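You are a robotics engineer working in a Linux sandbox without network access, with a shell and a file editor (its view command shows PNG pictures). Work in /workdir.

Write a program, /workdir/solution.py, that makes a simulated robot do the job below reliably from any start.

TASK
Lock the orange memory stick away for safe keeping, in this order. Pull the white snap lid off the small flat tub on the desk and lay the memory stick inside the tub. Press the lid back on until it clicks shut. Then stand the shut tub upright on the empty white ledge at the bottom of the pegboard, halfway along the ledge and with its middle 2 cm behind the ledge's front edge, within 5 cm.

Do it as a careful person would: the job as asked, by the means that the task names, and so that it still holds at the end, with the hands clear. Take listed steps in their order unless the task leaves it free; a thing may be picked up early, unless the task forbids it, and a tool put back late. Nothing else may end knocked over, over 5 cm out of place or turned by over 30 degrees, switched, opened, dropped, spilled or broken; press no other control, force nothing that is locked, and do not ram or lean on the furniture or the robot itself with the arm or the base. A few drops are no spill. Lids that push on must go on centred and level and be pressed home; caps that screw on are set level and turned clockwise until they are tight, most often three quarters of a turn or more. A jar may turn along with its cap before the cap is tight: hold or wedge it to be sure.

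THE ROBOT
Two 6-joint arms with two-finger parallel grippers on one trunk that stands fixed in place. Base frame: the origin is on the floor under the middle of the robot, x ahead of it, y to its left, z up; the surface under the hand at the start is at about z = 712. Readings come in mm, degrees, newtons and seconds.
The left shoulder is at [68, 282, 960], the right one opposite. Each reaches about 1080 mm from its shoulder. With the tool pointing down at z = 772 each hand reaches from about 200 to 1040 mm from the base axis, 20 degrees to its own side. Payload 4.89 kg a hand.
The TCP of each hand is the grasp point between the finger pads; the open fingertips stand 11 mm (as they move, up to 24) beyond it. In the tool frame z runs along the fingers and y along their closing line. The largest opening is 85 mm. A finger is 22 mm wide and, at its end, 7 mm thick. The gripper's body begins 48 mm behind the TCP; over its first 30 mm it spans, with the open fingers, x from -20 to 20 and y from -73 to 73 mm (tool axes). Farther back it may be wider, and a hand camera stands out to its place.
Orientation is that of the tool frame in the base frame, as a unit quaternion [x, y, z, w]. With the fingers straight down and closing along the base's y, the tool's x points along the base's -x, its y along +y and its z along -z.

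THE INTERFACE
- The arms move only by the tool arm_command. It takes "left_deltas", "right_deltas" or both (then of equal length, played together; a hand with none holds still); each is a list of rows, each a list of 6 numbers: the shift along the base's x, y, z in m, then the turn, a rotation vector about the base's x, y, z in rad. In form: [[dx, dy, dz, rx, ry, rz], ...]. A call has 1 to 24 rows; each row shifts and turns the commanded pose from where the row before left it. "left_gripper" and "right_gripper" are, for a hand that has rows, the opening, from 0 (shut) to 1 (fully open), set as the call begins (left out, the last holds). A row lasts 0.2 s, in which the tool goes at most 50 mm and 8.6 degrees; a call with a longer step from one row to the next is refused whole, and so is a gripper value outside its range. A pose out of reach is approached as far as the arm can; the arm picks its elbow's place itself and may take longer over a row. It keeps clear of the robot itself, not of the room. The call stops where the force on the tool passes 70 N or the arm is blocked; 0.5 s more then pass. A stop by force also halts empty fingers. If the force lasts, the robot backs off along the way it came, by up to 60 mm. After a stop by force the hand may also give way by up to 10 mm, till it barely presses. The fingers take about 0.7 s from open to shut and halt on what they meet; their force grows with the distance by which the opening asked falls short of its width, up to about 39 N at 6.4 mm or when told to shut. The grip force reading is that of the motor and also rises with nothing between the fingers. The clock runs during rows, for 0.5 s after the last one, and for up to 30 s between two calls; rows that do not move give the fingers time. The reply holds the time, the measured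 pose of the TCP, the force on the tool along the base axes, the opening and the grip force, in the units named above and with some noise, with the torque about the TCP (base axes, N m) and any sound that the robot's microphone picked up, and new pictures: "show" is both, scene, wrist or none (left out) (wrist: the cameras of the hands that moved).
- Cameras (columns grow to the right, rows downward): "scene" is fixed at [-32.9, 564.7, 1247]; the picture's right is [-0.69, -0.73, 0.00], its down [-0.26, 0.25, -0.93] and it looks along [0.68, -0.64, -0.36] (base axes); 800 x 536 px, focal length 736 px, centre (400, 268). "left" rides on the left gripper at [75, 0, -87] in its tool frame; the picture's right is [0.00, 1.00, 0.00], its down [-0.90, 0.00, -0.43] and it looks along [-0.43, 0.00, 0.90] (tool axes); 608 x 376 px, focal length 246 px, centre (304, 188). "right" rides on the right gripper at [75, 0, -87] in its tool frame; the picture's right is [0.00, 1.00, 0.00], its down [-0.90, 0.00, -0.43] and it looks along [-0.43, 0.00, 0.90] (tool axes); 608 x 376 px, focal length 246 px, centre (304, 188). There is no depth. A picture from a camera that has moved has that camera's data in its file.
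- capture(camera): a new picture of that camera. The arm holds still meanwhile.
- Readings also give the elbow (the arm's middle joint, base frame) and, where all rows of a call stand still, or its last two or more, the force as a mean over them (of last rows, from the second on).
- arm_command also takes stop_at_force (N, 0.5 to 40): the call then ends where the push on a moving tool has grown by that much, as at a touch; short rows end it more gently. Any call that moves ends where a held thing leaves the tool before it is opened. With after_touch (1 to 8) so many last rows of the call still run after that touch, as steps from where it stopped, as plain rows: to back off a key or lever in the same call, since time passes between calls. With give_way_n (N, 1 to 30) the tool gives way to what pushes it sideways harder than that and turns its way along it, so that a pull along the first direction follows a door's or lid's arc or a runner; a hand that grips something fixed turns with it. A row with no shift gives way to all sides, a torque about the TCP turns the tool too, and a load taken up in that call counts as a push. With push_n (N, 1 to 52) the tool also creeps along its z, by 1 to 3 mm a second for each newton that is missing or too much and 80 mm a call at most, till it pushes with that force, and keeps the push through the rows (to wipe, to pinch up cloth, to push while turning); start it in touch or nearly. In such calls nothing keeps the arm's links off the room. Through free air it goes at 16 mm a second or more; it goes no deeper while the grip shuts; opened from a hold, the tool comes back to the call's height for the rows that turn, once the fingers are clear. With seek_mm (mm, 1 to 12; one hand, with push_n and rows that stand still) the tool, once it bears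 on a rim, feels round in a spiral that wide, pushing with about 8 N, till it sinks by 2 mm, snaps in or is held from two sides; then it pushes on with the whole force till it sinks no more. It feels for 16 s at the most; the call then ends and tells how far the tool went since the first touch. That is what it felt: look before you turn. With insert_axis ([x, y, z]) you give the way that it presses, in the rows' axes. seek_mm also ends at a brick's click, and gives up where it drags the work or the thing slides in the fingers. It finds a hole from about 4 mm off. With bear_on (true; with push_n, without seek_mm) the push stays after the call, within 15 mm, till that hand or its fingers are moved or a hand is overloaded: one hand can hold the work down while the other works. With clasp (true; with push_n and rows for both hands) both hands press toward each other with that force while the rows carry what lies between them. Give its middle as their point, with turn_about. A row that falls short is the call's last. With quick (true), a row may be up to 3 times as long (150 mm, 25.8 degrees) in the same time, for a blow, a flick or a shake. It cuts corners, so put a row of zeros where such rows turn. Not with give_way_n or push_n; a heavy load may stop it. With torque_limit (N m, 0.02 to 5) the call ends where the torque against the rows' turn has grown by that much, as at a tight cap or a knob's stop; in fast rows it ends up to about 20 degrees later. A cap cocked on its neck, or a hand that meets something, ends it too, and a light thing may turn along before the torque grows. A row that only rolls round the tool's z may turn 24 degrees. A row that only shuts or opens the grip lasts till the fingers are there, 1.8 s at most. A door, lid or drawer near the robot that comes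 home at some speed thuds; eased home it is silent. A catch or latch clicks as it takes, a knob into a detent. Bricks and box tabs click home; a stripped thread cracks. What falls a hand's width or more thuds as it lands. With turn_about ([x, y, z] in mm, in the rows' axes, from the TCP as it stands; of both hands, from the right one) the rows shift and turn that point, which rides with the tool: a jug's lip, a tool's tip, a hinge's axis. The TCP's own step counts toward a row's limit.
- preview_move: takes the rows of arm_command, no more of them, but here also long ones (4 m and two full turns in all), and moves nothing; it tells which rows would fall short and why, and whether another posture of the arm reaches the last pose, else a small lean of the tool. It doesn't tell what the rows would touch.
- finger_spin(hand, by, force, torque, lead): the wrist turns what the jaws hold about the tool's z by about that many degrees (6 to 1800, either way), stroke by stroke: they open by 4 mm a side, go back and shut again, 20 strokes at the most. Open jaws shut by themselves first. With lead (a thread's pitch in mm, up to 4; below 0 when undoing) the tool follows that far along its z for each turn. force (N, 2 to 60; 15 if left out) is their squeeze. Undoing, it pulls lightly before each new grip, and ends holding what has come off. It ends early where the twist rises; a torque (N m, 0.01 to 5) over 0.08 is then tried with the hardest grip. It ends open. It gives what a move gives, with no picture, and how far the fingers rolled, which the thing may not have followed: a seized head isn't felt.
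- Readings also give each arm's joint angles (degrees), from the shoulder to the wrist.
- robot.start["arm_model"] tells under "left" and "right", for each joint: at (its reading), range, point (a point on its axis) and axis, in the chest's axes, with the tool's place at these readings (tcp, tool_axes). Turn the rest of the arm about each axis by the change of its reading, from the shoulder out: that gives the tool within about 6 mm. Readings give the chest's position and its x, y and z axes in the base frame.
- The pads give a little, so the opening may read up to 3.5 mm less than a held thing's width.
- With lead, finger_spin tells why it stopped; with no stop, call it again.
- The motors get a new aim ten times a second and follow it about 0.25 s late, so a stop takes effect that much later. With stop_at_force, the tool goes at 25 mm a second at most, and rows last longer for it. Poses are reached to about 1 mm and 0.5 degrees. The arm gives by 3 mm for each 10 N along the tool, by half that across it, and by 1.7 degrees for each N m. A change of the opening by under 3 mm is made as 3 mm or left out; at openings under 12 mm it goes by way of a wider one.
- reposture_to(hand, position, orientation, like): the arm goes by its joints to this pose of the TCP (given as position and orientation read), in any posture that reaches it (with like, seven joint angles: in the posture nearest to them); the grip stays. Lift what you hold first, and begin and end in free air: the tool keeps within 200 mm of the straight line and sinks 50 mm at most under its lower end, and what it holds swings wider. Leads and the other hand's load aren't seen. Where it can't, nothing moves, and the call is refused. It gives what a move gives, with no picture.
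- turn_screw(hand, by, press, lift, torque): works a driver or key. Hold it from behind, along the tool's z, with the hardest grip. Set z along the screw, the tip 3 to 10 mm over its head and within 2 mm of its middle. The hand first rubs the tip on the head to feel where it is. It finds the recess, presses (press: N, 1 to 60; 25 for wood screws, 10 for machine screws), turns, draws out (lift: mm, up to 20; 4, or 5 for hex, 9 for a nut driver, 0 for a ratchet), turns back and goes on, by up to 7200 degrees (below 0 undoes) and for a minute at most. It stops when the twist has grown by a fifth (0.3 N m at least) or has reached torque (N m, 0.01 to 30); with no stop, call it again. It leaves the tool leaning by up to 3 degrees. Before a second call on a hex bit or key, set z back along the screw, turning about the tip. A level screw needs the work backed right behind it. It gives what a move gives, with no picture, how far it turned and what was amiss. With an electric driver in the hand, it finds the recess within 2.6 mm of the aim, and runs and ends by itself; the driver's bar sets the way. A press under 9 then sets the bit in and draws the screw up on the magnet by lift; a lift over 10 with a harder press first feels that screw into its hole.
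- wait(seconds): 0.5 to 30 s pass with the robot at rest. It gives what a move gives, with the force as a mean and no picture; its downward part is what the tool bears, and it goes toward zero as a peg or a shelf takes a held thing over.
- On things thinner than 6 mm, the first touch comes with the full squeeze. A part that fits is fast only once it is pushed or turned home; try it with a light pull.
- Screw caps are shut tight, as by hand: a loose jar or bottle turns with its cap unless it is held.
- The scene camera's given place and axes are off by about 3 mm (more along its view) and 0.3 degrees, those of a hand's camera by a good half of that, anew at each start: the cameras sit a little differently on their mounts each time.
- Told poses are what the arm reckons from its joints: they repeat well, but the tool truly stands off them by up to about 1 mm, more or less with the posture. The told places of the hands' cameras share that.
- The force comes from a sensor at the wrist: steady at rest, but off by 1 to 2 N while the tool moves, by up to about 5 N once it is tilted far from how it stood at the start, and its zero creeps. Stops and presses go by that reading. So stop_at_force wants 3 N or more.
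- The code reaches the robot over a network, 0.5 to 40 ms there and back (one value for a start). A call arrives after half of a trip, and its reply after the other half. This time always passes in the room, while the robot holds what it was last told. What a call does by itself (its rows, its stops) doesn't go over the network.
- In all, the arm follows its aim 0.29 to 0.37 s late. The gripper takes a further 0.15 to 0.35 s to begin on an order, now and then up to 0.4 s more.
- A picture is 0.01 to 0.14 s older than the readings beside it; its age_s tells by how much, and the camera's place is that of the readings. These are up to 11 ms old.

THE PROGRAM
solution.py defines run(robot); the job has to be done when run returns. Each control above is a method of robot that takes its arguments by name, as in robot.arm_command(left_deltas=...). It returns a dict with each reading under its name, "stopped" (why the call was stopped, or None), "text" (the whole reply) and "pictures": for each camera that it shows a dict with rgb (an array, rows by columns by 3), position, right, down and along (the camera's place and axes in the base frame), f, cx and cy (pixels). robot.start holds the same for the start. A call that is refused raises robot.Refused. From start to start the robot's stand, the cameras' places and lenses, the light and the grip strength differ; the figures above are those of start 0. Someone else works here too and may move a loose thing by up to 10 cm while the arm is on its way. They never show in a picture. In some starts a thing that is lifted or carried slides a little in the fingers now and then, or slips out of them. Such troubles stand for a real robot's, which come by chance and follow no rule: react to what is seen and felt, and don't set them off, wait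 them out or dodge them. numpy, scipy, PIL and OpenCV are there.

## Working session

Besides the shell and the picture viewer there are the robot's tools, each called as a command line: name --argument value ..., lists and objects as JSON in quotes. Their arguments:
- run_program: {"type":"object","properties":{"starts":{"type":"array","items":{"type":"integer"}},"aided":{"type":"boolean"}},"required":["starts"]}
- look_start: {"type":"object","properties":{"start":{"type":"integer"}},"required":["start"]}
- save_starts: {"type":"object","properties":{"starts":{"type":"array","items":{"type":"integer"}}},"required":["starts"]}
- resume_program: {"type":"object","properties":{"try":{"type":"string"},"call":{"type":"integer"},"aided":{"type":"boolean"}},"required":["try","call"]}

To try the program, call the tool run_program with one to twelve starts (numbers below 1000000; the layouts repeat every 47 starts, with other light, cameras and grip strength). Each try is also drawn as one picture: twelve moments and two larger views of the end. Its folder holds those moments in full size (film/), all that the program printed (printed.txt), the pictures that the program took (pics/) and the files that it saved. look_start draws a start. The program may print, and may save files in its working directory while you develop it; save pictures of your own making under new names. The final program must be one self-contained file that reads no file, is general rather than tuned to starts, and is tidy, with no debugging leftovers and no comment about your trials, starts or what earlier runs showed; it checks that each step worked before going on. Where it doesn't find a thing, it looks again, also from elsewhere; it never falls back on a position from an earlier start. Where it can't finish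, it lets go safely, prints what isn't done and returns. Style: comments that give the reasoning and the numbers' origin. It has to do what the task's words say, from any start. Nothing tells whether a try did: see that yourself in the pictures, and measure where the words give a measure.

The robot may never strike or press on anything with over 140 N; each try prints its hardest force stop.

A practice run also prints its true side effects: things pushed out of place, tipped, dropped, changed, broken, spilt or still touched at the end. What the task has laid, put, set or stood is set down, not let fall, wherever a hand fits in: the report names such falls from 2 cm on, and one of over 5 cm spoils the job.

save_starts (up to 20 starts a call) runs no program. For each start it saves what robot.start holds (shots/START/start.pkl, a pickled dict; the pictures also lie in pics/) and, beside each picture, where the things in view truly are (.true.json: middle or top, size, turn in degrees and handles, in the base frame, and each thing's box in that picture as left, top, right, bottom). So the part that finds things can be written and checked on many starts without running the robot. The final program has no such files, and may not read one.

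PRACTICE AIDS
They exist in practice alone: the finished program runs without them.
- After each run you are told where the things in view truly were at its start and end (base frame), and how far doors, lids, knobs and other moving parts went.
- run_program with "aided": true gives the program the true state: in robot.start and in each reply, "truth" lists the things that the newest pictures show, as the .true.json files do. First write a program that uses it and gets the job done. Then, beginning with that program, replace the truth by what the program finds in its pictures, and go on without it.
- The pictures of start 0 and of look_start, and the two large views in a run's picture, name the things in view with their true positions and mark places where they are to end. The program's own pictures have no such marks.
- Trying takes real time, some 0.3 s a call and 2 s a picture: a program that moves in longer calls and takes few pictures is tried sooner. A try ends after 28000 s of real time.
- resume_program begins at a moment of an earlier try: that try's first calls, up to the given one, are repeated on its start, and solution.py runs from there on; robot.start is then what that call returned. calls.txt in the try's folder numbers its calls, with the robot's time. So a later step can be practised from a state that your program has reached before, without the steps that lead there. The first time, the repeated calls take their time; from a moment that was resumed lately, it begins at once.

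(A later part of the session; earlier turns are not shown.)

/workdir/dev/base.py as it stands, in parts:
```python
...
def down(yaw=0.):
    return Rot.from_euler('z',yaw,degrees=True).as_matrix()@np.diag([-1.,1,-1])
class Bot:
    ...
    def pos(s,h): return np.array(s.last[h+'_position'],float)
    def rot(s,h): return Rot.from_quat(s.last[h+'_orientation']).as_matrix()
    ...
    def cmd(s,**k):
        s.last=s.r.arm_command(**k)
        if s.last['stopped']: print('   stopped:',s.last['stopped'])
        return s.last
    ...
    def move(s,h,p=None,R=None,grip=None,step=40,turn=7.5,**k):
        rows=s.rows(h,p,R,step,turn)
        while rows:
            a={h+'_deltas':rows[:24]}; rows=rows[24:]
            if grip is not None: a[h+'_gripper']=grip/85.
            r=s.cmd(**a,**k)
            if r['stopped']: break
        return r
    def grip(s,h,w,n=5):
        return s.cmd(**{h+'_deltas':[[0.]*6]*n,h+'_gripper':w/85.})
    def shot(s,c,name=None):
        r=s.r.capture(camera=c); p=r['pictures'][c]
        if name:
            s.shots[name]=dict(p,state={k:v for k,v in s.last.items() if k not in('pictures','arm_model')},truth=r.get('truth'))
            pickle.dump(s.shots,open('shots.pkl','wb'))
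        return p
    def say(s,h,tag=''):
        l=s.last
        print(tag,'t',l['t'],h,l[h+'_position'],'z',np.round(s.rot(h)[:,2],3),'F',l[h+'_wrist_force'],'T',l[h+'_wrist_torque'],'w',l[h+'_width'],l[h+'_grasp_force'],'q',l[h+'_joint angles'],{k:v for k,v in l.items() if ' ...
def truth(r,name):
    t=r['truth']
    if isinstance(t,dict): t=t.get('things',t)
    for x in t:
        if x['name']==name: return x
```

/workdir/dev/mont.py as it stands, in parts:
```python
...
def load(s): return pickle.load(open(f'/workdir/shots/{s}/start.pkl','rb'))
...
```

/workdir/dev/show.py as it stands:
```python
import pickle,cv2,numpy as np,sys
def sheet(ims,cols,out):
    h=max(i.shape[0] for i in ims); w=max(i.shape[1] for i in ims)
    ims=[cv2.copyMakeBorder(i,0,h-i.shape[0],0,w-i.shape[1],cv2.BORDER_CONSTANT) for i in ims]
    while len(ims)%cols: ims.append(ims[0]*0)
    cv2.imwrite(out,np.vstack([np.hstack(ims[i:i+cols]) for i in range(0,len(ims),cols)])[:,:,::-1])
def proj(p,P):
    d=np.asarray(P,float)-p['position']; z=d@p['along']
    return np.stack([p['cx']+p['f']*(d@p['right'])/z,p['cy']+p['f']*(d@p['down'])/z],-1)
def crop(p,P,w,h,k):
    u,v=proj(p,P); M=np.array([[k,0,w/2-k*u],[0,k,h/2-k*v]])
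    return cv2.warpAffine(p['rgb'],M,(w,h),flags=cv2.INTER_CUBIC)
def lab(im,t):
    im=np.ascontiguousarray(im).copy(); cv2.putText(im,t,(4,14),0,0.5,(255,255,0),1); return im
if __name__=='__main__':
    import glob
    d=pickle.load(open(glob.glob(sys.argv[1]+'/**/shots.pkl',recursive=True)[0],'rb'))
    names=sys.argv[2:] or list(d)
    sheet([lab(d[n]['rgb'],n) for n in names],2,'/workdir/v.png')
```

run_program --starts '[0]' --aided true

```text
start 0: the program ran to its end; ended at 42 s after 52 calls; force stops 0; side effects: tub flat is still touched; tub flat/cap is still touched; picture: runs/005_start0/film.png
truly, at the start (base frame, mm): flat clear tub middle [550.0, 100.0, 724.0], turned -90.0 degrees; memory stick middle [480.0, -78.0, 716.0], turned 0.0 degrees; big pegboard ledge top [923.0, 153.0, 916.0], turned -90.0 degrees; coloured pencil middle [910.0, -170.0, 1020.0], turned -146.0 degrees; coloured pencil middle [910.0, -151.0, 1020.0], turned -133.0 degrees; coloured pencil middle [910.0, -134.0, 1020.0], turned -141.0 degrees; coloured pencil middle [916.0, -178.0, 1019.0], turned -155.0 degrees; coloured pencil middle [910.0, -113.0, 1020.0], turned -167.0 degrees; coloured pencil middle [920.0, -147.0, 1020.0], turned -8.0 degrees; coloured pencil middle [917.0, -120.0, 1019.0], turned 117.0 degrees; jute pouch middle [935.0, -148.0, 1258.0], turned -90.0 degrees; coloured pencil middle [923.0, -164.0, 1017.0], turned 143.0 degrees; coloured pencil middle [924.0, -105.0, 1016.0], turned -135.0 degrees; felt pen middle [912.0, -332.0, 1017.0], turned -52.0 degrees; felt pen middle [912.0, -347.0, 1017.0], turned 122.0 degrees; jute pouch middle [935.0, -142.0, 1022.0], turned -90.0 degrees
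truly, at the end (base frame, mm): flat clear tub middle [549.0, 92.0, 766.0], turned -90.0 degrees; memory stick middle [480.0, -78.0, 716.0], turned 0.0 degrees; big pegboard ledge top [923.0, 153.0, 916.0], turned -90.0 degrees; flat tub lid middle [550.0, 38.0, 844.0], turned -90.0 degrees; spotted washi tape middle [420.0, 300.0, 719.0], turned -90.0 degrees; coloured pencil middle [910.0, -113.0, 1020.0], turned -167.0 degrees; coloured pencil middle [910.0, -134.0, 1020.0], turned -141.0 degrees; coloured pencil middle [917.0, -120.0, 1019.0], turned 117.0 degrees; coloured pencil middle [924.0, -105.0, 1016.0], turned -135.0 degrees; coloured pencil middle [910.0, -151.0, 1020.0], turned -133.0 degrees; coloured pencil middle [920.0, -147.0, 1020.0], turned -8.0 degrees; jute pouch middle [935.0, -142.0, 1022.0], turned -90.0 degrees; coloured pencil middle [923.0, -164.0, 1017.0], turned 143.0 degrees
, 92.0, 766.0], -90.0, 34), ('flat tub l', [550.0, 74.0, 793.0], -90.0, 34), ('memory sti', [480.0, -78.0, 716.0], 0.0, 90)]
pull8 t 32.4 right [550.7, 65.1, 805.2] z [ 0.005  0.576 -0.818] F [1.9, 1.6, -1.8] T [-0.07, 0.26, 0.18] w 62.0 38.7 q [22.3, 37.7, 0.0, 106.7, 159.6, 58.0, -63.2] {}
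      L [549.6 118.4 782.5] [-0.1 -0.6  2.4] [0.45, 0.02, 0.09] 60.0
pull9 t 33.6 right [549.9, 64.7, 807.1] z [ 0.005  0.576 -0.818] F [1.9, 1.3, -1.4] T [-0.05, 0.24, 0.17] w 62.0 38.2 q [22.3, 37.4, 0.0, 106.9, 159.4, 58.0, -63.2] {}
      L [549.6 118.4 782.5] [ 0.1 -0.5  2.5] [0.47, 0.03, 0.07] 60.0
pull10 t 34.8 right [549.9, 63.2, 808.0] z [ 0.005  0.576 -0.818] F [2.4, 1.2, -0.9] T [-0.09, 0.29, 0.23] w 62.0 38.5 q [22.2, 37.3, 0.0, 107.0, 159.3, 57.9, -63.4] {}
      L [549.5 118.4 782.5] [-0.2 -0.3  2.4] [0.45, 0.01, 0.1] 60.0
pull11 t 36.0 right [550.7, 62.6, 808.9] z [ 0.005  0.576 -0.818] F [2.5, 1.0, -1.0] T [-0.06, 0.31, 0.22] w 62.0 38.2 q [22.1, 37.1, 0.0, 107.0, 159.1, 57.9, -63.5] {}
      L [549.5 118.4 782.5] [ 0.  -0.4  2.4] [0.44, 0.02, 0.08] 60.0
   TRUE pull [('flat clear', [549.0, 92.0, 766.0], -90.0, 34), ('flat tub l', [551.0, 71.0, 798.0], -90.0, 34), ('memory sti', [480.0, -78.0, 716.0], 0.0, 90)]
pull12 t 37.2 right [549.9, 61.9, 809.9] z [ 0.005  0.576 -0.818] F [2.4, 0.5, -1.7] T [0.06, 0.29, 0.23] w 62.0 38.7 q [22.1, 37.0, 0.0, 107.1, 159.0, 57.9, -63.5] {}
      L [549.6 118.4 782.5] [ 0.1 -0.5  2.5] [0.47, 0.03, 0.07] 60.0
pull13 t 38.4 right [550.1, 60.5, 811.6] z [ 0.005  0.576 -0.818] F [2.1, 0.9, -2.9] T [0.12, 0.27, 0.21] w 62.0 38.4 q [21.9, 36.6, 0.0, 107.3, 158.8, 57.9, -63.7] {}
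      L [549.6 118.4 782.5] [ 0.  -0.6  2.5] [0.47, 0.02, 0.07] 60.0
pull14 t 39.5 right [550.1, 60.3, 812.8] z [ 0.005  0.576 -0.818] F [2.1, 1.1, -1.8] T [0.01, 0.26, 0.22] w 62.0 38.1 q [21.9, 36.5, 0.0, 107.2, 158.7, 57.9, -63.7] {}
      L [549.6 118.4 782.5] [ 0.1 -0.5  2.2] [0.42, 0.03, 0.06] 60.0
pull15 t 40.7 right [550.1, 59.1, 813.6] z [ 0.005  0.576 -0.818] F [2.0, 0.9, -1.5] T [0.0, 0.26, 0.19] w 62.0 38.6 q [21.8, 36.3, 0.0, 107.4, 158.5, 57.8, -63.8] {}
      L [549.6 118.4 782.5] [ 0.3 -0.3  2.7] [0.46, 0.04, 0.03] 60.0
   TRUE pull [('flat clear', [549.0, 92.0, 766.0], -90.0, 34), ('flat tub l', [550.0, 67.0, 802.0], -90.0, 34), ('memory sti', [480.0, -78.0, 716.0], 0.0, 90)]
   TRUE off [('flat clear', [549.0, 92.0, 766.0], -90.0, 34), ('flat tub l', [550.0, 38.0, 844.0], -90.0, 34), ('memory sti', [480.0, -78.0, 716.0], 0.0, 90)]
```

```bash
cd /workdir; sed 's/ q \[[^]]*\]//' runs/005_start0/printed.txt | head -42 | cut -c1-220; python3 dev/show.py runs/005_start0 l_pre l_in l_pull15 l_off r_grip r_off
```

```text
 t 3.2 right [549.9, 100.4, 832.1] z [-0.001 -0.004 -1.   ] F [0.5, 0.9, -0.9] T [-0.11, 0.06, 0.01] w 85.2 0.0 {}
 t 5.3 right [550.0, 99.7, 757.0] z [-0.004  0.007 -1.   ] F [0.0, 0.9, 0.2] T [-0.13, 0.01, 0.0] w 85.2 0.0 {}
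gripped t 7.7 right [550.0, 99.7, 757.2] z [-0.004  0.007 -1.   ] F [0.0, 0.9, 0.2] T [-0.13, 0.0, -0.01] w 62.0 38.5 {}
   TRUE grip [('flat clear', [550.0, 100.0, 724.0], -90.0, 0), ('flat tub l', [550.0, 100.0, 743.0], -90.0, 0), ('memory sti', [480.0, -78.0, 716.0], 0.0, 90)]
lifted t 9.5 right [550.2, 99.7, 767.8] z [-0.004  0.007 -1.   ] F [-0.4, 1.3, -1.0] T [-0.18, -0.04, -0.02] w 62.0 38.4 {}
   TRUE lift [('flat clear', [550.0, 100.0, 735.0], -90.0, 0), ('flat tub l', [550.0, 100.0, 754.0], -90.0, 0), ('memory sti', [480.0, -78.0, 716.0], 0.0, 90)]
tilted t 11.9 right [550.1, 73.2, 794.7] z [-0.     0.571 -0.821] F [2.5, 0.6, -2.4] T [0.04, 0.33, 0.24] w 62.0 38.7 {}
   TRUE tilt [('flat clear', [550.0, 92.0, 768.0], -90.0, 34), ('flat tub l', [550.0, 81.0, 784.0], -90.0, 34), ('memory sti', [480.0, -78.0, 716.0], 0.0, 90)]
 t 15.3 left [550.1, 263.7, 928.9] z [-0.004 -0.819 -0.573] F [-0.4, -0.7, 2.3] T [0.43, -0.01, 0.13] w 85.2 0.1 {}
 t 16.7 left [549.7, 166.1, 817.6] z [ 0.002 -0.817 -0.576] F [0.0, 0.0, 2.6] T [0.4, 0.04, 0.09] w 85.2 0.0 {}
 t 17.5 left [550.6, 143.2, 800.4] z [ 0.003 -0.82  -0.572] F [0.5, -0.4, 2.2] T [0.41, 0.06, 0.03] w 85.2 0.0 {}
 t 19.3 left [549.3, 118.2, 783.3] z [ 0.001 -0.819 -0.573] F [0.0, -0.4, 2.0] T [0.38, 0.02, 0.08] w 85.2 0.0 {}
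 t 19.3 right [550.0, 73.4, 794.5] z [-0.001  0.571 -0.821] F [2.0, 1.1, -2.6] T [0.0, 0.25, 0.19] w 62.0 38.6 {}
gripped t 21.7 left [549.8, 119.0, 783.1] z [ 0.003 -0.819 -0.573] F [1.5, 1.1, 3.4] T [0.41, -0.05, 0.15] w 60.0 38.3 {}
 t 21.7 right [549.4, 73.0, 794.2] z [ 0.002  0.571 -0.821] F [0.5, -0.4, -4.5] T [-0.08, 0.34, 0.25] w 62.0 38.5 {}
pull0 t 22.9 right [549.7, 72.7, 794.6] z [ 0.002  0.571 -0.821] F [0.2, -0.7, -5.8] T [-0.23, 0.31, 0.24] w 62.0 38.7 {}
      L [550.1 118.7 783.8] [2.  1.2 5.4] [0.44, -0.02, 0.17] 60.0
pull1 t 24.1 right [549.7, 72.2, 795.2] z [ 0.     0.572 -0.82 ] F [-0.4, 0.9, -7.4] T [0.3, 0.28, 0.33] w 62.0 38.6 {}
      L [550.2 118.2 784.2] [2.6 0.1 5.5] [-0.23, 0.04, 0.17] 60.0
pull2 t 25.3 right [549.5, 71.7, 796.2] z [ 0.002  0.573 -0.819] F [0.7, 5.1, -9.6] T [0.12, 0.26, 0.23] w 62.0 38.8 {}
      L [549.9 118.  784.9] [ 1.7 -4.6  8.8] [0.0, 0.03, 0.06] 60.0
pull3 t 26.4 right [550.3, 69.5, 799.2] z [ 0.005  0.576 -0.818] F [1.8, 1.5, -1.6] T [-0.09, 0.23, 0.18] w 62.0 38.9 {'heard': 'pop'}
      L [549.5 118.4 782.5] [ 0.  -0.3  2.6] [0.45, 0.01, 0.08] 60.0
   TRUE pull [('flat clear', [549.0, 92.0, 766.0], -90.0, 34), ('flat tub l', [551.0, 78.0, 788.0], -90.0, 34), ('memory sti', [480.0, -78.0, 716.0], 0.0, 90)]
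pull4 t 27.7 right [549.7, 68.9, 800.3] z [ 0.005  0.576 -0.818] F [2.1, 1.2, -1.5] T [-0.04, 0.25, 0.19] w 62.0 38.2 {}
      L [549.6 118.4 782.5] [ 0.  -0.4  2.3] [0.44, 0.02, 0.07] 60.0
pull5 t 28.9 right [550.5, 67.9, 802.2] z [ 0.005  0.576 -0.818] F [2.2, 1.1, -1.3] T [-0.06, 0.26, 0.2] w 62.0 39.0 {}
      L [549.6 118.5 782.5] [-0.2 -0.4  2.6] [0.47, 0.01, 0.1] 60.0
pull6 t 30.0 right [549.9, 67.2, 803.4] z [ 0.005  0.576 -0.818] F [2.6, 1.7, -1.4] T [-0.12, 0.33, 0.23] w 62.0 38.2 {}
      L [549.5 118.4 782.5] [ 0.2 -0.6  2.4] [0.47, 0.04, 0.05] 60.0
pull7 t 31.2 right [549.8, 65.7, 804.3] z [ 0.005  0.576 -0.818] F [2.4, 1.3, -1.6] T [-0.04, 0.31, 0.21] w 62.0 38.3 {}
      L [549.6 118.4 782.5] [ 0.  -0.3  2.4] [0.42, 0.02, 0.08] 60.0
   TRUE pull [('flat clear', [549.0, 92.0, 766.0], -90.0, 34), ('flat tub l', [550.0, 74.0, 793.0], -90.0, 34), ('memory sti', [480.0, -78.0, 716.0], 0.0, 90)]
pull8 t 32.4 right [550.7, 65.1, 805.2] z [ 0.005  0.576 -0.818] F [1.9, 1.6, -1.8] T [-0.07, 0.26, 0.18] w 62.0 38.7 {}
      L [549.6 118.4 782.5] [-0.1 -0.6  2.4] [0.45, 0.02, 0.09] 60.0
pull9 t 33.6 right [549.9, 64.7, 807.1] z [ 0.005  0.576 -0.818] F [1.9, 1.3, -1.4] T [-0.05, 0.24, 0.17] w 62.0 38.2 {}
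      L [549.6 118.4 782.5] [ 0.1 -0.5  2.5] [0.47, 0.03, 0.07] 60.0
pull10 t 34.8 right [549.9, 63.2, 808.0] z [ 0.005  0.576 -0.818] F [2.4, 1.2, -0.9] T [-0.09, 0.29, 0.23] w 62.0 38.5 {}
      L [549.5 118.4 782.5] [-0.2 -0.3  2.4] [0.45, 0.01, 0.1] 60.0
pull11 t 36.0 right [550.7, 62.6, 808.9] z [ 0.005  0.576 -0.818] F [2.5, 1.0, -1.0] T [-0.06, 0.31, 0.22] w 62.0 38.2 {}
      L [549.5 118.4 782.5] [ 0.  -0.4  2.4] [0.44, 0.02, 0.08] 60.0
   TRUE pull [('flat clear', [549.0, 92.0, 766.0], -90.0, 34), ('flat tub l', [551.0, 71.0, 798.0], -90.0, 34), ('memory sti', [480.0, -78.0, 716.0], 0.0, 90)]
```

View /workdir/v.png

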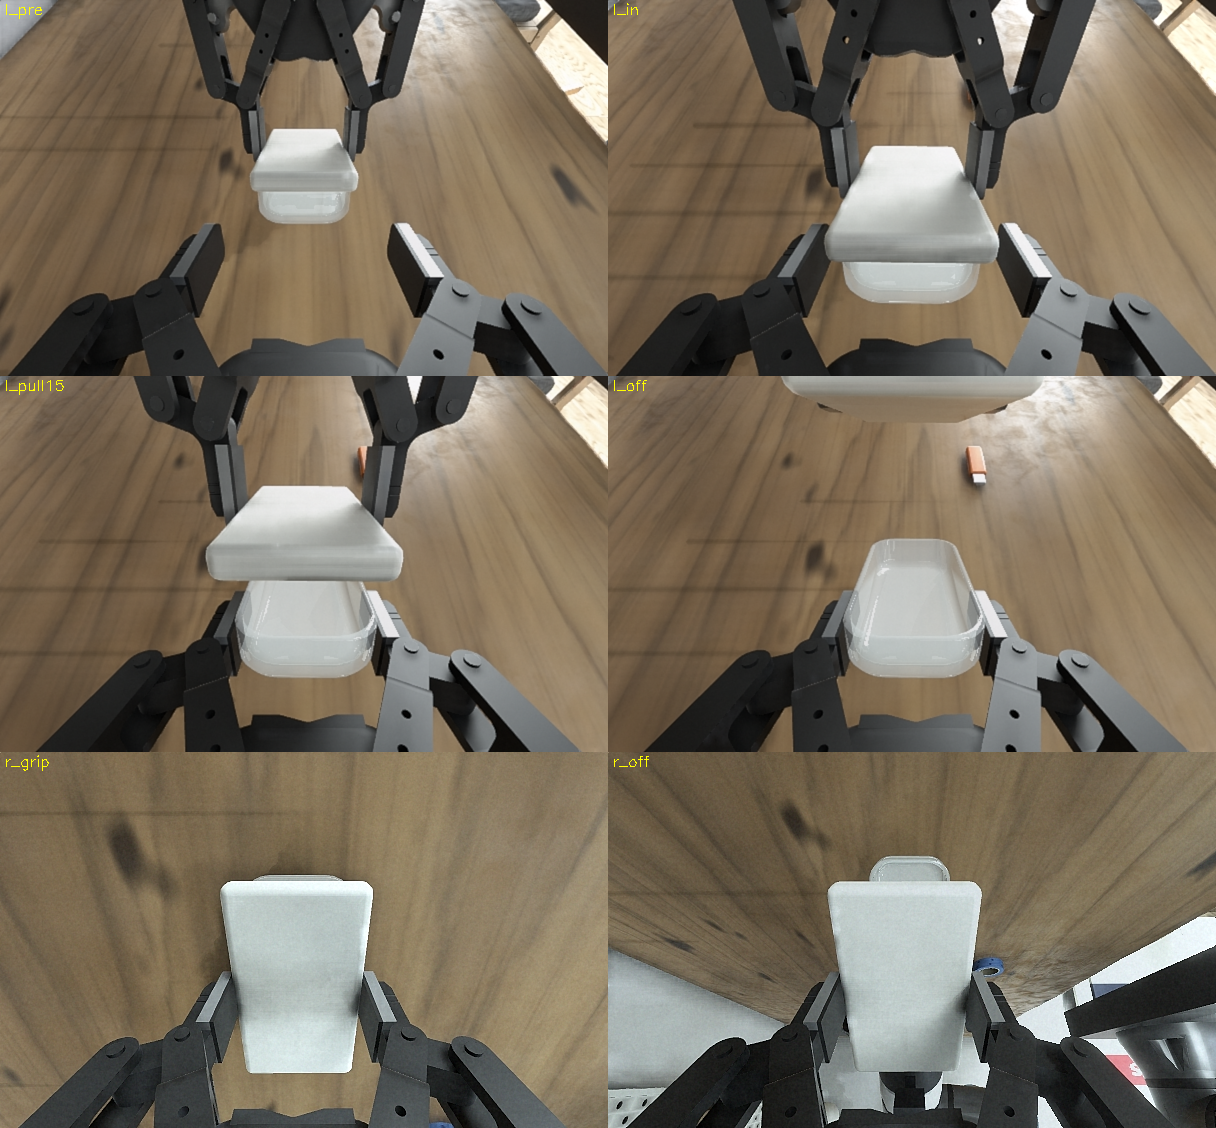

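```bash
cd /workdir/dev; tail -3 ../runs/005_start0/calls.txt; cat >> base.py <<'E'
def tr(b,tag,cam='scene'):
    r=b.r.capture(camera=cam); o=[]
    for n in ['flat clear tub','flat tub lid','memory stick']:
        x=truth(r,n)
        if x: o.append((n[-3:],x['centre'],x['yaw'],x['tilt']))
    print('   TRUE',tag,o)
    return r
E
sed -i "s/,'q',l\[h+'_joint angles'\]//" base.py
cat > e3.py <<'E'
def run(robot):
    b=Bot(robot); b.last=robot.wait(seconds=0.5)
    b.move('right',[550,-100,850],down(90)); b.say('right')
    b.grip('left',58.5,3); b.say('left')
    b.move('left',b.pos('left')+[0,0,-25],stop_at_force=3); b.say('left','touch'); tr(b,'touch')
    T=Rot.from_euler('x',35,degrees=True).as_matrix()
    p=b.pos('left'); E=p+T@[0,-83.5,-11]; print(E)
    a0=35; R=b.rot('left')
    for a in [30,25,20,15,10,7]:
        Ta=Rot.from_euler('x',a,degrees=True).as_matrix()
        b.move('left',E+Ta@[0,83.5,11],R,stop_at_force=20); b.say('left','piv%d'%a); tr(b,'piv')
    b.shot('left','piv'); b.shot('scene','s_piv')
    b.grip('left',75,4); b.say('left'); tr(b,'let go')
    b.move('left',b.pos('left')+[0,60,45]); b.shot('left','l_after'); b.move('left',b.pos('left')+[0,100,100]); r=tr(b,'away')
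    t=truth(r,'flat clear tub'); c=np.array(t['centre']); c[2]=712
    b.move('right',c+[0,0,90],down(t['yaw']+180)); b.shot('right','r_above'); tr(b,'above')
    b.move('right',c+[0,0,52],down(t['yaw']+180)); b.shot('right','r_above2'); tr(b,'above')
    b.move('right',c+[0,0,40],stop_at_force=3); b.say('right','touch'); tr(b,'touch')
    for i in range(12):
        b.cmd(right_deltas=[[0,0,-0.001,0,0,0],[0]*6,[0]*6]); b.say('right','press%d'%i)
        if b.last.get('heard'): break
    tr(b,'pressed')
    b.move('right',c+[0,0,70]); b.say('right'); tr(b,'lifted'); b.shot('right','r_lift')
E
cat base.py e3.py > ../solution.py
```

```text
50 41.8 s capture
51 41.8 s capture
52 41.8 s capture
```

resume_program --try "005_start0" --call 52 --aided true

```text
start 0: the program ran to its end; ended at 78 s after 49 calls; force stops 0; side effects: tub flat/cap is still touched; picture: runs/006_start0/film.png
truly, at the start (base frame, mm): flat clear tub middle [550.0, 100.0, 724.0], turned -90.0 degrees; memory stick middle [480.0, -78.0, 716.0], turned 0.0 degrees; big pegboard ledge top [923.0, 153.0, 916.0], turned -90.0 degrees; coloured pencil middle [910.0, -170.0, 1020.0], turned -146.0 degrees; coloured pencil middle [910.0, -151.0, 1020.0], turned -133.0 degrees; coloured pencil middle [910.0, -134.0, 1020.0], turned -141.0 degrees; coloured pencil middle [916.0, -178.0, 1019.0], turned -155.0 degrees; coloured pencil middle [910.0, -113.0, 1020.0], turned -167.0 degrees; coloured pencil middle [920.0, -147.0, 1020.0], turned -8.0 degrees; coloured pencil middle [917.0, -120.0, 1019.0], turned 117.0 degrees; jute pouch middle [935.0, -148.0, 1258.0], turned -90.0 degrees; coloured pencil middle [923.0, -164.0, 1017.0], turned 143.0 degrees; coloured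 pencil middle [924.0, -105.0, 1016.0], turned -135.0 degrees; felt pen middle [912.0, -332.0, 1017.0], turned -52.0 degrees; felt pen middle [912.0, -347.0, 1017.0], turned 122.0 degrees; jute pouch middle [935.0, -142.0, 1022.0], turned -90.0 degrees
truly, at the end (base frame, mm): flat clear tub middle [551.0, 116.0, 738.0], turned -90.0 degrees; memory stick middle [480.0, -78.0, 716.0], turned 0.0 degrees; big pegboard ledge top [923.0, 153.0, 916.0], turned -90.0 degrees; flat tub lid middle [551.0, 116.0, 757.0], turned -90.0 degrees; spotted washi tape middle [420.0, 300.0, 719.0], turned -90.0 degrees
, [480.0, -78.0, 716.0], 0.0, 90)]
   TRUE above [('tub', [551.0, 116.0, 724.0], -90.0, 0), ('lid', [552.0, 116.0, 750.0], -90.0, 1), ('ick', [480.0, -78.0, 716.0], 0.0, 90)]
   stopped: stopped in row 1 (right hand): the force on the tool changed by as much as was asked; the commanded pose now lies on the row's line, as far along as the tool got
touch t 62.8 right [551.7, 115.9, 759.4] z [ 0.003  0.006 -1.   ] F [0.4, 0.4, 1.3] T [-0.02, 0.04, 0.0] w 62.0 38.4 {}
   TRUE touch [('tub', [552.0, 116.0, 724.0], -90.0, 0), ('lid', [552.0, 116.0, 745.0], -90.0, 1), ('ick', [480.0, -78.0, 716.0], 0.0, 90)]
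press0 t 64.0 right [551.7, 115.9, 759.3] z [ 0.001  0.007 -1.   ] F [-0.1, 0.4, 2.1] T [-0.01, 0.0, 0.01] w 62.0 38.3 {}
press1 t 65.1 right [551.8, 116.0, 759.0] z [ 0.003  0.008 -1.   ] F [-0.7, -0.5, 3.9] T [0.08, -0.01, 0.0] w 62.0 38.5 {}
press2 t 66.3 right [551.9, 116.0, 758.7] z [ 0.001  0.01  -1.   ] F [-1.0, -1.2, 5.7] T [0.16, 0.03, 0.01] w 62.0 38.5 {}
press3 t 67.5 right [551.9, 116.0, 758.6] z [ 0.001  0.013 -1.   ] F [-0.1, 0.0, 7.8] T [0.19, 0.1, 0.0] w 62.0 38.7 {}
press4 t 68.7 right [551.9, 116.0, 758.6] z [ 0.001  0.013 -1.   ] F [-0.4, 0.0, 7.8] T [0.18, 0.08, 0.01] w 62.0 38.7 {}
press5 t 69.8 right [552.0, 116.0, 758.4] z [ 0.     0.011 -1.   ] F [-0.3, -0.7, 10.0] T [0.18, 0.19, 0.0] w 62.0 38.5 {}
press6 t 71.0 right [552.0, 116.0, 758.4] z [ 0.     0.011 -1.   ] F [-0.7, -0.7, 11.9] T [0.16, 0.18, 0.0] w 62.0 39.6 {}
press7 t 72.2 right [552.1, 116.1, 758.2] z [ 0.001  0.013 -1.   ] F [-1.3, -1.4, 13.7] T [0.16, 0.15, 0.0] w 62.0 38.8 {}
press8 t 73.4 right [552.3, 116.1, 758.0] z [ 0.004  0.013 -1.   ] F [-1.9, -1.9, 16.0] T [0.11, 0.12, 0.0] w 62.0 38.8 {}
press9 t 74.6 right [552.4, 116.2, 757.8] z [ 0.006  0.011 -1.   ] F [-2.5, -2.0, 18.0] T [0.02, 0.12, 0.0] w 62.0 38.1 {}
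press10 t 75.8 right [552.5, 116.2, 757.7] z [ 0.009  0.008 -1.   ] F [-3.2, -2.5, 20.0] T [-0.01, 0.07, 0.0] w 62.0 38.9 {}
press11 t 76.9 right [552.3, 115.9, 757.3] z [ 0.     0.011 -1.   ] F [-3.9, -3.3, 21.9] T [0.05, 0.29, 0.02] w 62.0 38.8 {'heard': 'snap'}
   TRUE pressed [('tub', [552.0, 116.0, 724.0], -90.0, 0), ('lid', [552.0, 116.0, 743.0], -90.0, 0), ('ick', [480.0, -78.0, 716.0], 0.0, 90)]
 t 77.7 right [550.4, 115.8, 771.0] z [ 0.001  0.001 -1.   ] F [-0.1, 0.5, -2.1] T [-0.08, -0.02, 0.0] w 62.0 38.4 {}
   TRUE lifted [('tub', [551.0, 116.0, 738.0], -90.0, 1), ('lid', [551.0, 116.0, 757.0], -90.0, 1), ('ick', [480.0, -78.0, 716.0], 0.0, 90)]
```

```bash
cd /workdir; head -24 runs/006_start0/printed.txt | cut -c1-200; python3 dev/show.py runs/006_start0 piv l_after r_above r_lift
```

```text
 t 44.4 right [549.8, -99.3, 850.6] z [-0.006 -0.    -1.   ] F [-0.3, 0.3, -0.5] T [-0.04, -0.05, -0.01] w 62.0 38.7 {}
 t 46.2 left [549.3, 118.4, 782.6] z [ 0.003 -0.819 -0.574] F [0.2, -0.4, 2.3] T [0.41, 0.05, 0.06] w 59.2 0.0 {}
touch t 47.8 left [549.9, 119.3, 758.0] z [ 0.003 -0.819 -0.574] F [-0.7, -1.0, 2.0] T [0.44, -0.03, 0.17] w 59.2 0.2 {}
   TRUE touch [('tub', [550.0, 106.0, 724.0], -94.0, 0), ('lid', [550.0, -100.0, 836.0], -90.0, 1), ('ick', [480.0, -78.0, 716.0], 0.0, 90)]
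[549.9         57.2101451  701.09569508]
piv30 t 48.6 left [550.1, 122.8, 754.6] z [ 0.004 -0.822 -0.57 ] F [-0.9, -3.6, 9.0] T [0.35, -0.2, 0.0] w 59.2 0.9 {}
   TRUE piv [('tub', [550.0, 108.0, 724.0], -94.0, 0), ('lid', [550.0, -100.0, 836.0], -90.0, 1), ('ick', [480.0, -78.0, 716.0], 0.0, 90)]
piv25 t 50.2 left [549.7, 128.2, 747.4] z [-0.001 -0.819 -0.573] F [0.4, -4.0, 13.6] T [0.29, 0.09, 0.08] w 60.8 19.0 {}
   TRUE piv [('tub', [549.0, 111.0, 724.0], -93.0, 0), ('lid', [550.0, -100.0, 836.0], -90.0, 1), ('ick', [480.0, -78.0, 716.0], 0.0, 90)]
piv20 t 51.1 left [550.3, 130.9, 744.0] z [ 0.002 -0.823 -0.569] F [-0.2, -7.4, 23.5] T [0.28, -0.03, -0.04] w 60.0 17.8 {}
   TRUE piv [('tub', [550.0, 113.0, 724.0], -91.0, 0), ('lid', [550.0, -100.0, 836.0], -90.0, 1), ('ick', [480.0, -78.0, 716.0], 0.0, 90)]
piv15 t 52.2 left [550.2, 134.6, 733.9] z [ 0.005 -0.827 -0.562] F [0.1, -8.5, 26.9] T [0.07, 0.0, -0.01] w 60.0 19.3 {}
   TRUE piv [('tub', [550.0, 115.0, 724.0], -90.0, 0), ('lid', [550.0, -100.0, 836.0], -90.0, 1), ('ick', [480.0, -78.0, 716.0], 0.0, 90)]
piv10 t 53.1 left [550.4, 136.0, 731.6] z [ 0.005 -0.822 -0.569] F [-4.6, -13.2, 42.2] T [-0.15, 0.25, 0.07] w 60.0 19.9 {}
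   TRUE piv [('tub', [550.0, 115.0, 724.0], -90.0, 0), ('lid', [549.0, -100.0, 836.0], -90.0, 1), ('ick', [480.0, -78.0, 716.0], 0.0, 90)]
   stopped: stopped in row 1 (left hand): the force on the tool changed by as much as was asked; the commanded pose now lies on the row's line, as far along as the tool got
piv7 t 54.2 left [551.0, 137.3, 731.7] z [ 0.006 -0.825 -0.565] F [-0.9, -2.2, 7.2] T [0.37, 0.07, 0.18] w 60.0 18.2 {}
   TRUE piv [('tub', [551.0, 116.0, 724.0], -90.0, 0), ('lid', [550.0, -99.0, 836.0], -90.0, 1), ('ick', [480.0, -78.0, 716.0], 0.0, 90)]
 t 56.5 left [551.0, 137.3, 731.7] z [ 0.005 -0.824 -0.567] F [-0.2, -0.8, 2.0] T [0.43, 0.01, 0.12] w 75.5 0.1 {}
   TRUE let go [('tub', [551.0, 116.0, 724.0], -90.0, 0), ('lid', [550.0, -100.0, 836.0], -90.0, 1), ('ick', [480.0, -78.0, 716.0], 0.0, 90)]
   TRUE away [('tub', [551.0, 116.0, 724.0], -90.0, 0), ('lid', [550.0, -99.0, 836.0], -90.0, 1), ('ick', [480.0, -78.0, 716.0], 0.0, 90)]
   TRUE above [('tub', [551.0, 116.0, 724.0], -90.0, 0), ('lid', [550.0, 117.0, 788.0], -90.0, 1), ('ick', [480.0, -78.0, 716.0], 0.0, 90)]
   TRUE above [('tub', [551.0, 116.0, 724.0], -90.0, 0), ('lid', [552.0, 116.0, 750.0], -90.0, 1), ('ick', [480.0, -78.0, 716.0], 0.0, 90)]
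   stopped: stopped in row 1 (right hand): the force on the tool changed by as much as was asked; the commanded pose now lies on the row's line, as far along as the tool got
```

View /workdir/v.png

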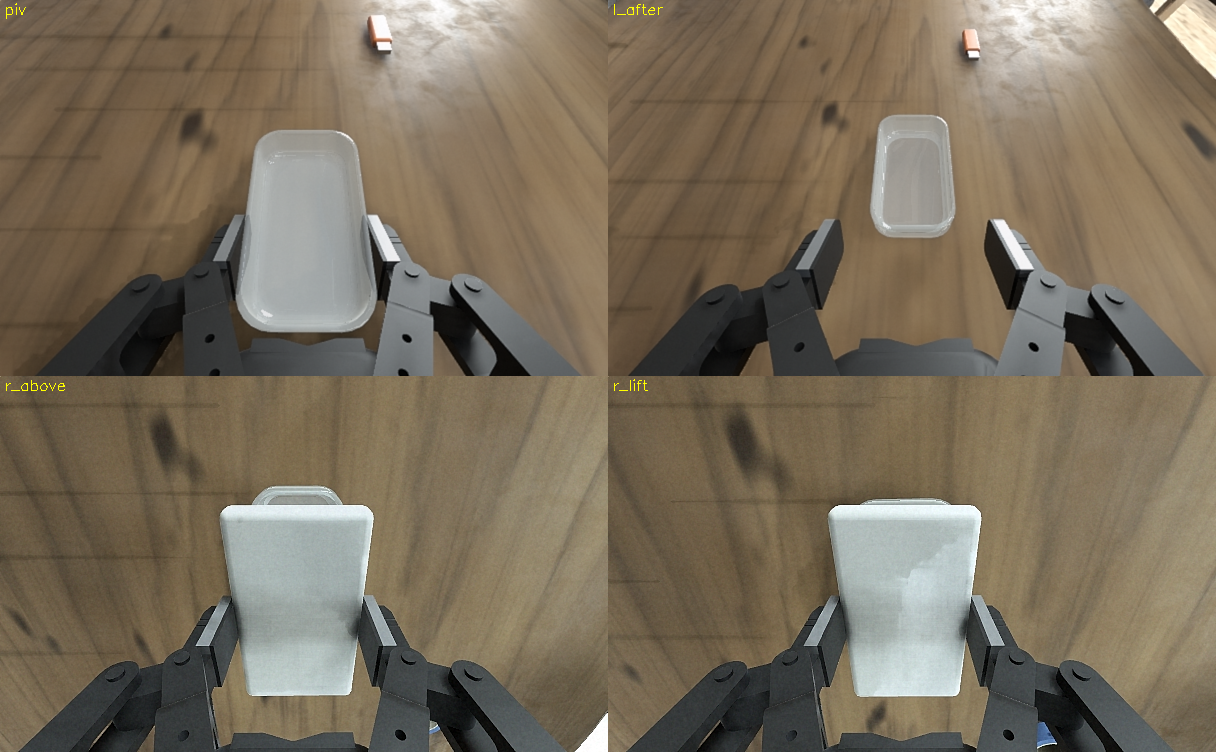

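```bash
cd /workdir/dev; cat >> show.py <<'E'
def ortho(p,O,U,V,us,vs,k,g=20,gamma=1.0):
    uu,vv=np.meshgrid(np.arange(us[0],us[1],1/k),np.arange(vs[0],vs[1],1/k))
    P=np.array(O)+uu[...,None]*np.array(U)+vv[...,None]*np.array(V)
    m=proj(p,P).astype(np.float32)
    im=cv2.remap(p['rgb'],m[...,0],m[...,1],cv2.INTER_CUBIC)
    im=(255*(im/255.)**gamma).astype(np.uint8)
    if g:
      ov=im.copy()
      for u in range(us[0],us[1],g):
        cv2.line(ov,(int((u-us[0])*k),0),(int((u-us[0])*k),9999),(0,255,0),1)
      for v in range(vs[0],vs[1],g):
        cv2.line(ov,(0,int((v-vs[0])*k)),(9999,int((v-vs[0])*k)),(0,255,0),1)
      im=cv2.addWeighted(im,0.65,ov,0.35,0)
      for u in range(us[0],us[1],g): cv2.putText(im,str(u),(int((u-us[0])*k)+1,12),0,0.35,(255,0,0))
      for v in range(vs[0],vs[1],g): cv2.putText(im,str(v),(0,int((v-vs[0])*k)+12),0,0.35,(255,0,0))
    return im
E
cat > e4.py <<'E'
def run(robot):
    b=Bot(robot)
    T=Rot.from_euler('x',-25,degrees=True).as_matrix()
    L=Rot.from_euler('y',-20,degrees=True).as_matrix()
    b.move('left',[800,183,1050],L@T@down(90)); b.say('left'); b.shot('left','a')
    b.move('left',[840,233,1050],L@T@down(90)); b.say('left'); b.shot('left','b')
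    b.move('left',[840,283,1000],L@down(90)); b.say('left'); b.shot('left','c')
    T=Rot.from_euler('x',-75,degrees=True).as_matrix()
    b.move('left',[800,283,900],Rot.from_euler('z',30,degrees=True).as_matrix()@T@down(90)); b.say('left'); b.shot('left','d')
    # the other gripper, seen square on
    b.move('left',[650,200,950],down(90))
    b.move('left',[550,100,950],Rot.from_euler('x',-75,degrees=True).as_matrix()@down(90))
    b.move('right',[550,-100,950],down(90),grip=62); b.shot('left','g62')
    b.grip('right',72); b.shot('left','g72')
    b.grip('right',18); b.shot('left','g18')
    b.grip('right',30); b.shot('left','g30')
E
cat base.py e4.py > ../solution.py
```

```text
(no output)
```

run_program --starts '[0]'

```text
start 0: the program ran to its end; ended at 23 s after 18 calls; force stops 0; side effects: none; picture: runs/007_start0/film.png
truly, at the start (base frame, mm): flat clear tub middle [550.0, 100.0, 724.0], turned -90.0 degrees; memory stick middle [480.0, -78.0, 716.0], turned 0.0 degrees; big pegboard ledge top [923.0, 153.0, 916.0], turned -90.0 degrees; coloured pencil middle [910.0, -170.0, 1020.0], turned -146.0 degrees; coloured pencil middle [910.0, -151.0, 1020.0], turned -133.0 degrees; coloured pencil middle [910.0, -134.0, 1020.0], turned -141.0 degrees; coloured pencil middle [916.0, -178.0, 1019.0], turned -155.0 degrees; coloured pencil middle [910.0, -113.0, 1020.0], turned -167.0 degrees; coloured pencil middle [920.0, -147.0, 1020.0], turned -8.0 degrees; coloured pencil middle [917.0, -120.0, 1019.0], turned 117.0 degrees; jute pouch middle [935.0, -148.0, 1258.0], turned -90.0 degrees; coloured pencil middle [923.0, -164.0, 1017.0], turned 143.0 degrees; coloured pencil middle [924.0, -105.0, 1016.0], turned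 -135.0 degrees; felt pen middle [912.0, -332.0, 1017.0], turned -52.0 degrees; felt pen middle [912.0, -347.0, 1017.0], turned 122.0 degrees; jute pouch middle [935.0, -142.0, 1022.0], turned -90.0 degrees
truly, at the end (base frame, mm): flat clear tub middle [550.0, 100.0, 724.0], turned -90.0 degrees; memory stick middle [480.0, -78.0, 716.0], turned 0.0 degrees; flat tub lid middle [550.0, 100.0, 743.0], turned -90.0 degrees; coloured pencil middle [910.0, -113.0, 1020.0], turned -167.0 degrees; coloured pencil middle [910.0, -134.0, 1020.0], turned -141.0 degrees; coloured pencil middle [910.0, -151.0, 1020.0], turned -133.0 degrees; coloured pencil middle [910.0, -170.0, 1020.0], turned -146.0 degrees; coloured pencil middle [917.0, -120.0, 1019.0], turned 117.0 degrees; coloured pencil middle [920.0, -147.0, 1020.0], turned -8.0 degrees; coloured pencil middle [924.0, -105.0, 1016.0], turned -135.0 degrees; coloured pencil middle [916.0, -178.0, 1019.0], turned -155.0 degrees; coloured pencil middle [923.0, -164.0, 1017.0], turned 143.0 degrees; jute pouch middle [935.0, -142.0, 1022.0], turned -90.0 degrees; coloured pencil middle [954.0, -133.0, 1022.0], turned -10.0 degrees; coloured pencil middle [952.0, -153.0, 1022.0], turned 95.0 degrees; felt pen middle [912.0, -332.0, 1017.0], turned -52.0 degrees
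 t 3.2 left [799.6, 183.0, 1049.9] z [ 0.312 -0.425 -0.85 ] F [0.4, 0.3, 0.7] T [0.04, 0.11, 0.01] w 85.2 0.1 {}
 t 4.2 left [841.0, 233.8, 1049.6] z [ 0.307 -0.419 -0.854] F [1.0, 0.3, 0.9] T [0.04, 0.15, -0.03] w 85.2 0.0 {}
 t 5.6 left [840.2, 282.7, 999.9] z [ 0.343 -0.006 -0.939] F [1.6, 0.5, -0.3] T [-0.09, 0.2, 0.0] w 85.2 0.0 {}
 t 8.4 left [798.4, 283.1, 900.6] z [ 0.486 -0.832 -0.266] F [2.6, -0.9, 2.3] T [0.42, 0.26, -0.09] w 85.2 0.1 {}
```

```bash
cd /workdir/dev; python3 - <<'E'
from show import *
from scipy.spatial.transform import Rotation as Rot
d=pickle.load(open('../runs/007_start0/shots.pkl','rb'))
ims=[lab(d[n]['rgb'],n) for n in 'abcd']
for n in ['g62','g30']:
    s=d[n]['state']; R=Rot.from_quat(s['right_orientation']).as_matrix()
    ims.append(ortho(d[n],s['right_position']-R[:,0]*10,R[:,1],R[:,2],(-100,100),(-100,30),2.9,10,0.6))
sheet(ims,2,'/workdir/v.png')
E
```

```text
(no output)
```

View /workdir/v.png

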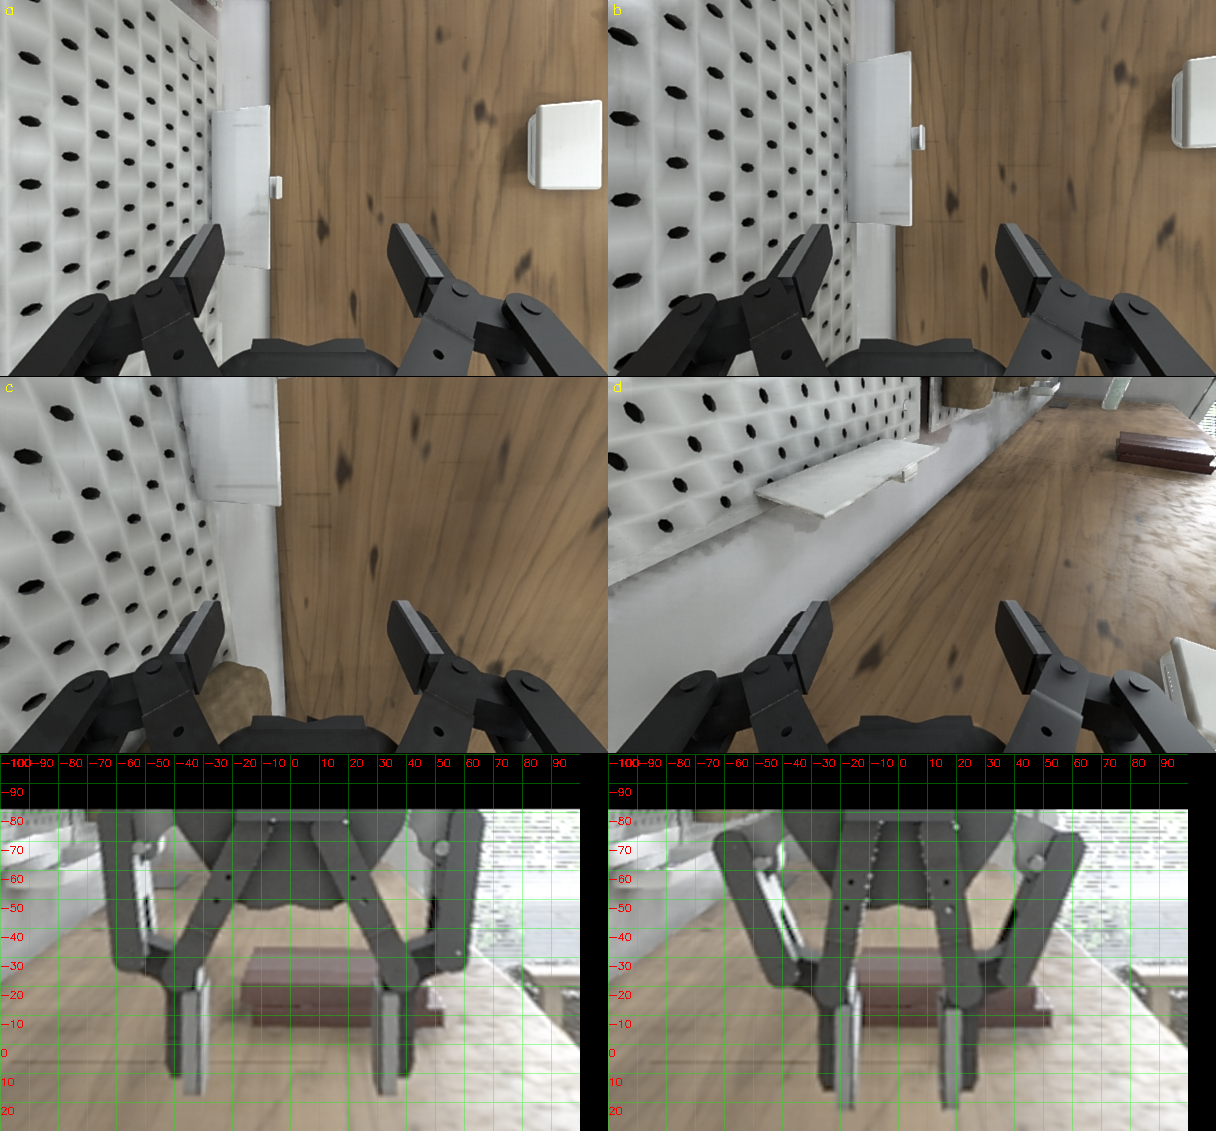

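```bash
cd /workdir/dev; awk '{printf "%s:%s:%s ", $1,$2,substr($4,1,3)}' ../runs/006_start0/calls.txt; cat > e5.py <<'E'
def run(robot):
    b=Bot(robot); b.last=robot.wait(seconds=0.5)
    for du,dv,dy in SEQ:
        r=tr(b,'before'); t=truth(r,'flat clear tub'); c=np.array(t['centre']); c[2]=712
        p=c+[dv,du,0]
        b.move('right',p+[0,0,56],down(t['yaw']+180+dy)); b.move('right',p+[0,0,53],down(t['yaw']+180+dy))
        b.move('right',b.pos('right')+[0,0,-12],stop_at_force=3); b.say('right','touch %s'%((du,dv,dy),)); tr(b,'touch')
        b.cmd(right_deltas=[[0]*6]*12,push_n=32); b.say('right','pressed'); tr(b,'pressed')
        if b.last.get('heard'): print(b.last['text'][:300]); b.shot('right','snapped'); break
        b.move('right',p+[0,0,58])
    b.move('right',b.pos('right')+[0,0,20]); b.say('right'); tr(b,'lifted')
E
(cat base.py e5.py; echo 'SEQ=[(0,10,0),(0,7,0),(0,5,0),(0,4,0),(0,3,0),(0,2,0),(0,1,0)]') > ../solution.py
```

```text
1:3.2:arm 2:4.5:arm 3:5.3:arm 4:7.7:arm 5:7.7:cap 6:7.7:cap 7:8.5:arm 8:9.5:wai 9:9.5:cap 10:11.1:arm 11:11.9:arm 12:11.9:cap 13:15.3:arm 14:16.7:arm 15:16.7:cap 16:17.5:arm 17:17.5:cap 18:19.3:arm 19:19.3:cap 20:19.3:cap 21:21.7:arm 22:21.7:cap 23:21.7:cap 24:22.9:arm 25:24.1:arm 26:25.3:arm 27:26.4:arm 28:26.4:cap 29:26.5:cap 30:27.7:arm 31:28.9:arm 32:30.0:arm 33:31.2:arm 34:31.2:cap 35:31.2:cap 36:32.4:arm 37:33.6:arm 38:34.8:arm 39:36.0:arm 40:36.0:cap 41:36.0:cap 42:37.2:arm 43:38.4:arm 44:39.5:arm 45:40.7:arm 46:40.7:cap 47:40.7:cap 48:41.7:arm 49:41.7:cap 50:41.8:cap 51:41.8:cap 52:41.8:cap 53:42.8:wai 54:44.4:arm 55:46.2:arm 56:47.8:arm 57:47.8:cap 58:48.6:arm 59:48.6:cap 60:50.2:arm 61:50.2:cap 62:51.1:arm 63:51.1:cap 64:52.2:arm 65:52.2:cap 66:53.1:arm 67:53.1:cap 68:54.2:arm 69:54.2:cap 70:54.3:cap 71:54.3:cap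 72:56.5:arm 73:56.5:cap 74:57.5:arm 75:57.5:cap 76:58.9:arm 77:58.9:cap 78:60.7:arm 79:60.7:cap 80:60.7:cap 81:61.6:arm 82:61.6:cap 83:61.6:cap 84:62.8:arm 85:62.8:cap 86:64.0:arm 87:65.1:arm 88:66.3:arm 89:67.5:arm 90:68.7:arm 91:69.8:arm 92:71.0:arm 93:72.2:arm 94:73.4:arm 95:74.6:arm 96:75.8:arm 97:76.9:arm 98:76.9:cap 99:77.7:arm 100:77.7:cap 101:77.7:cap 
```

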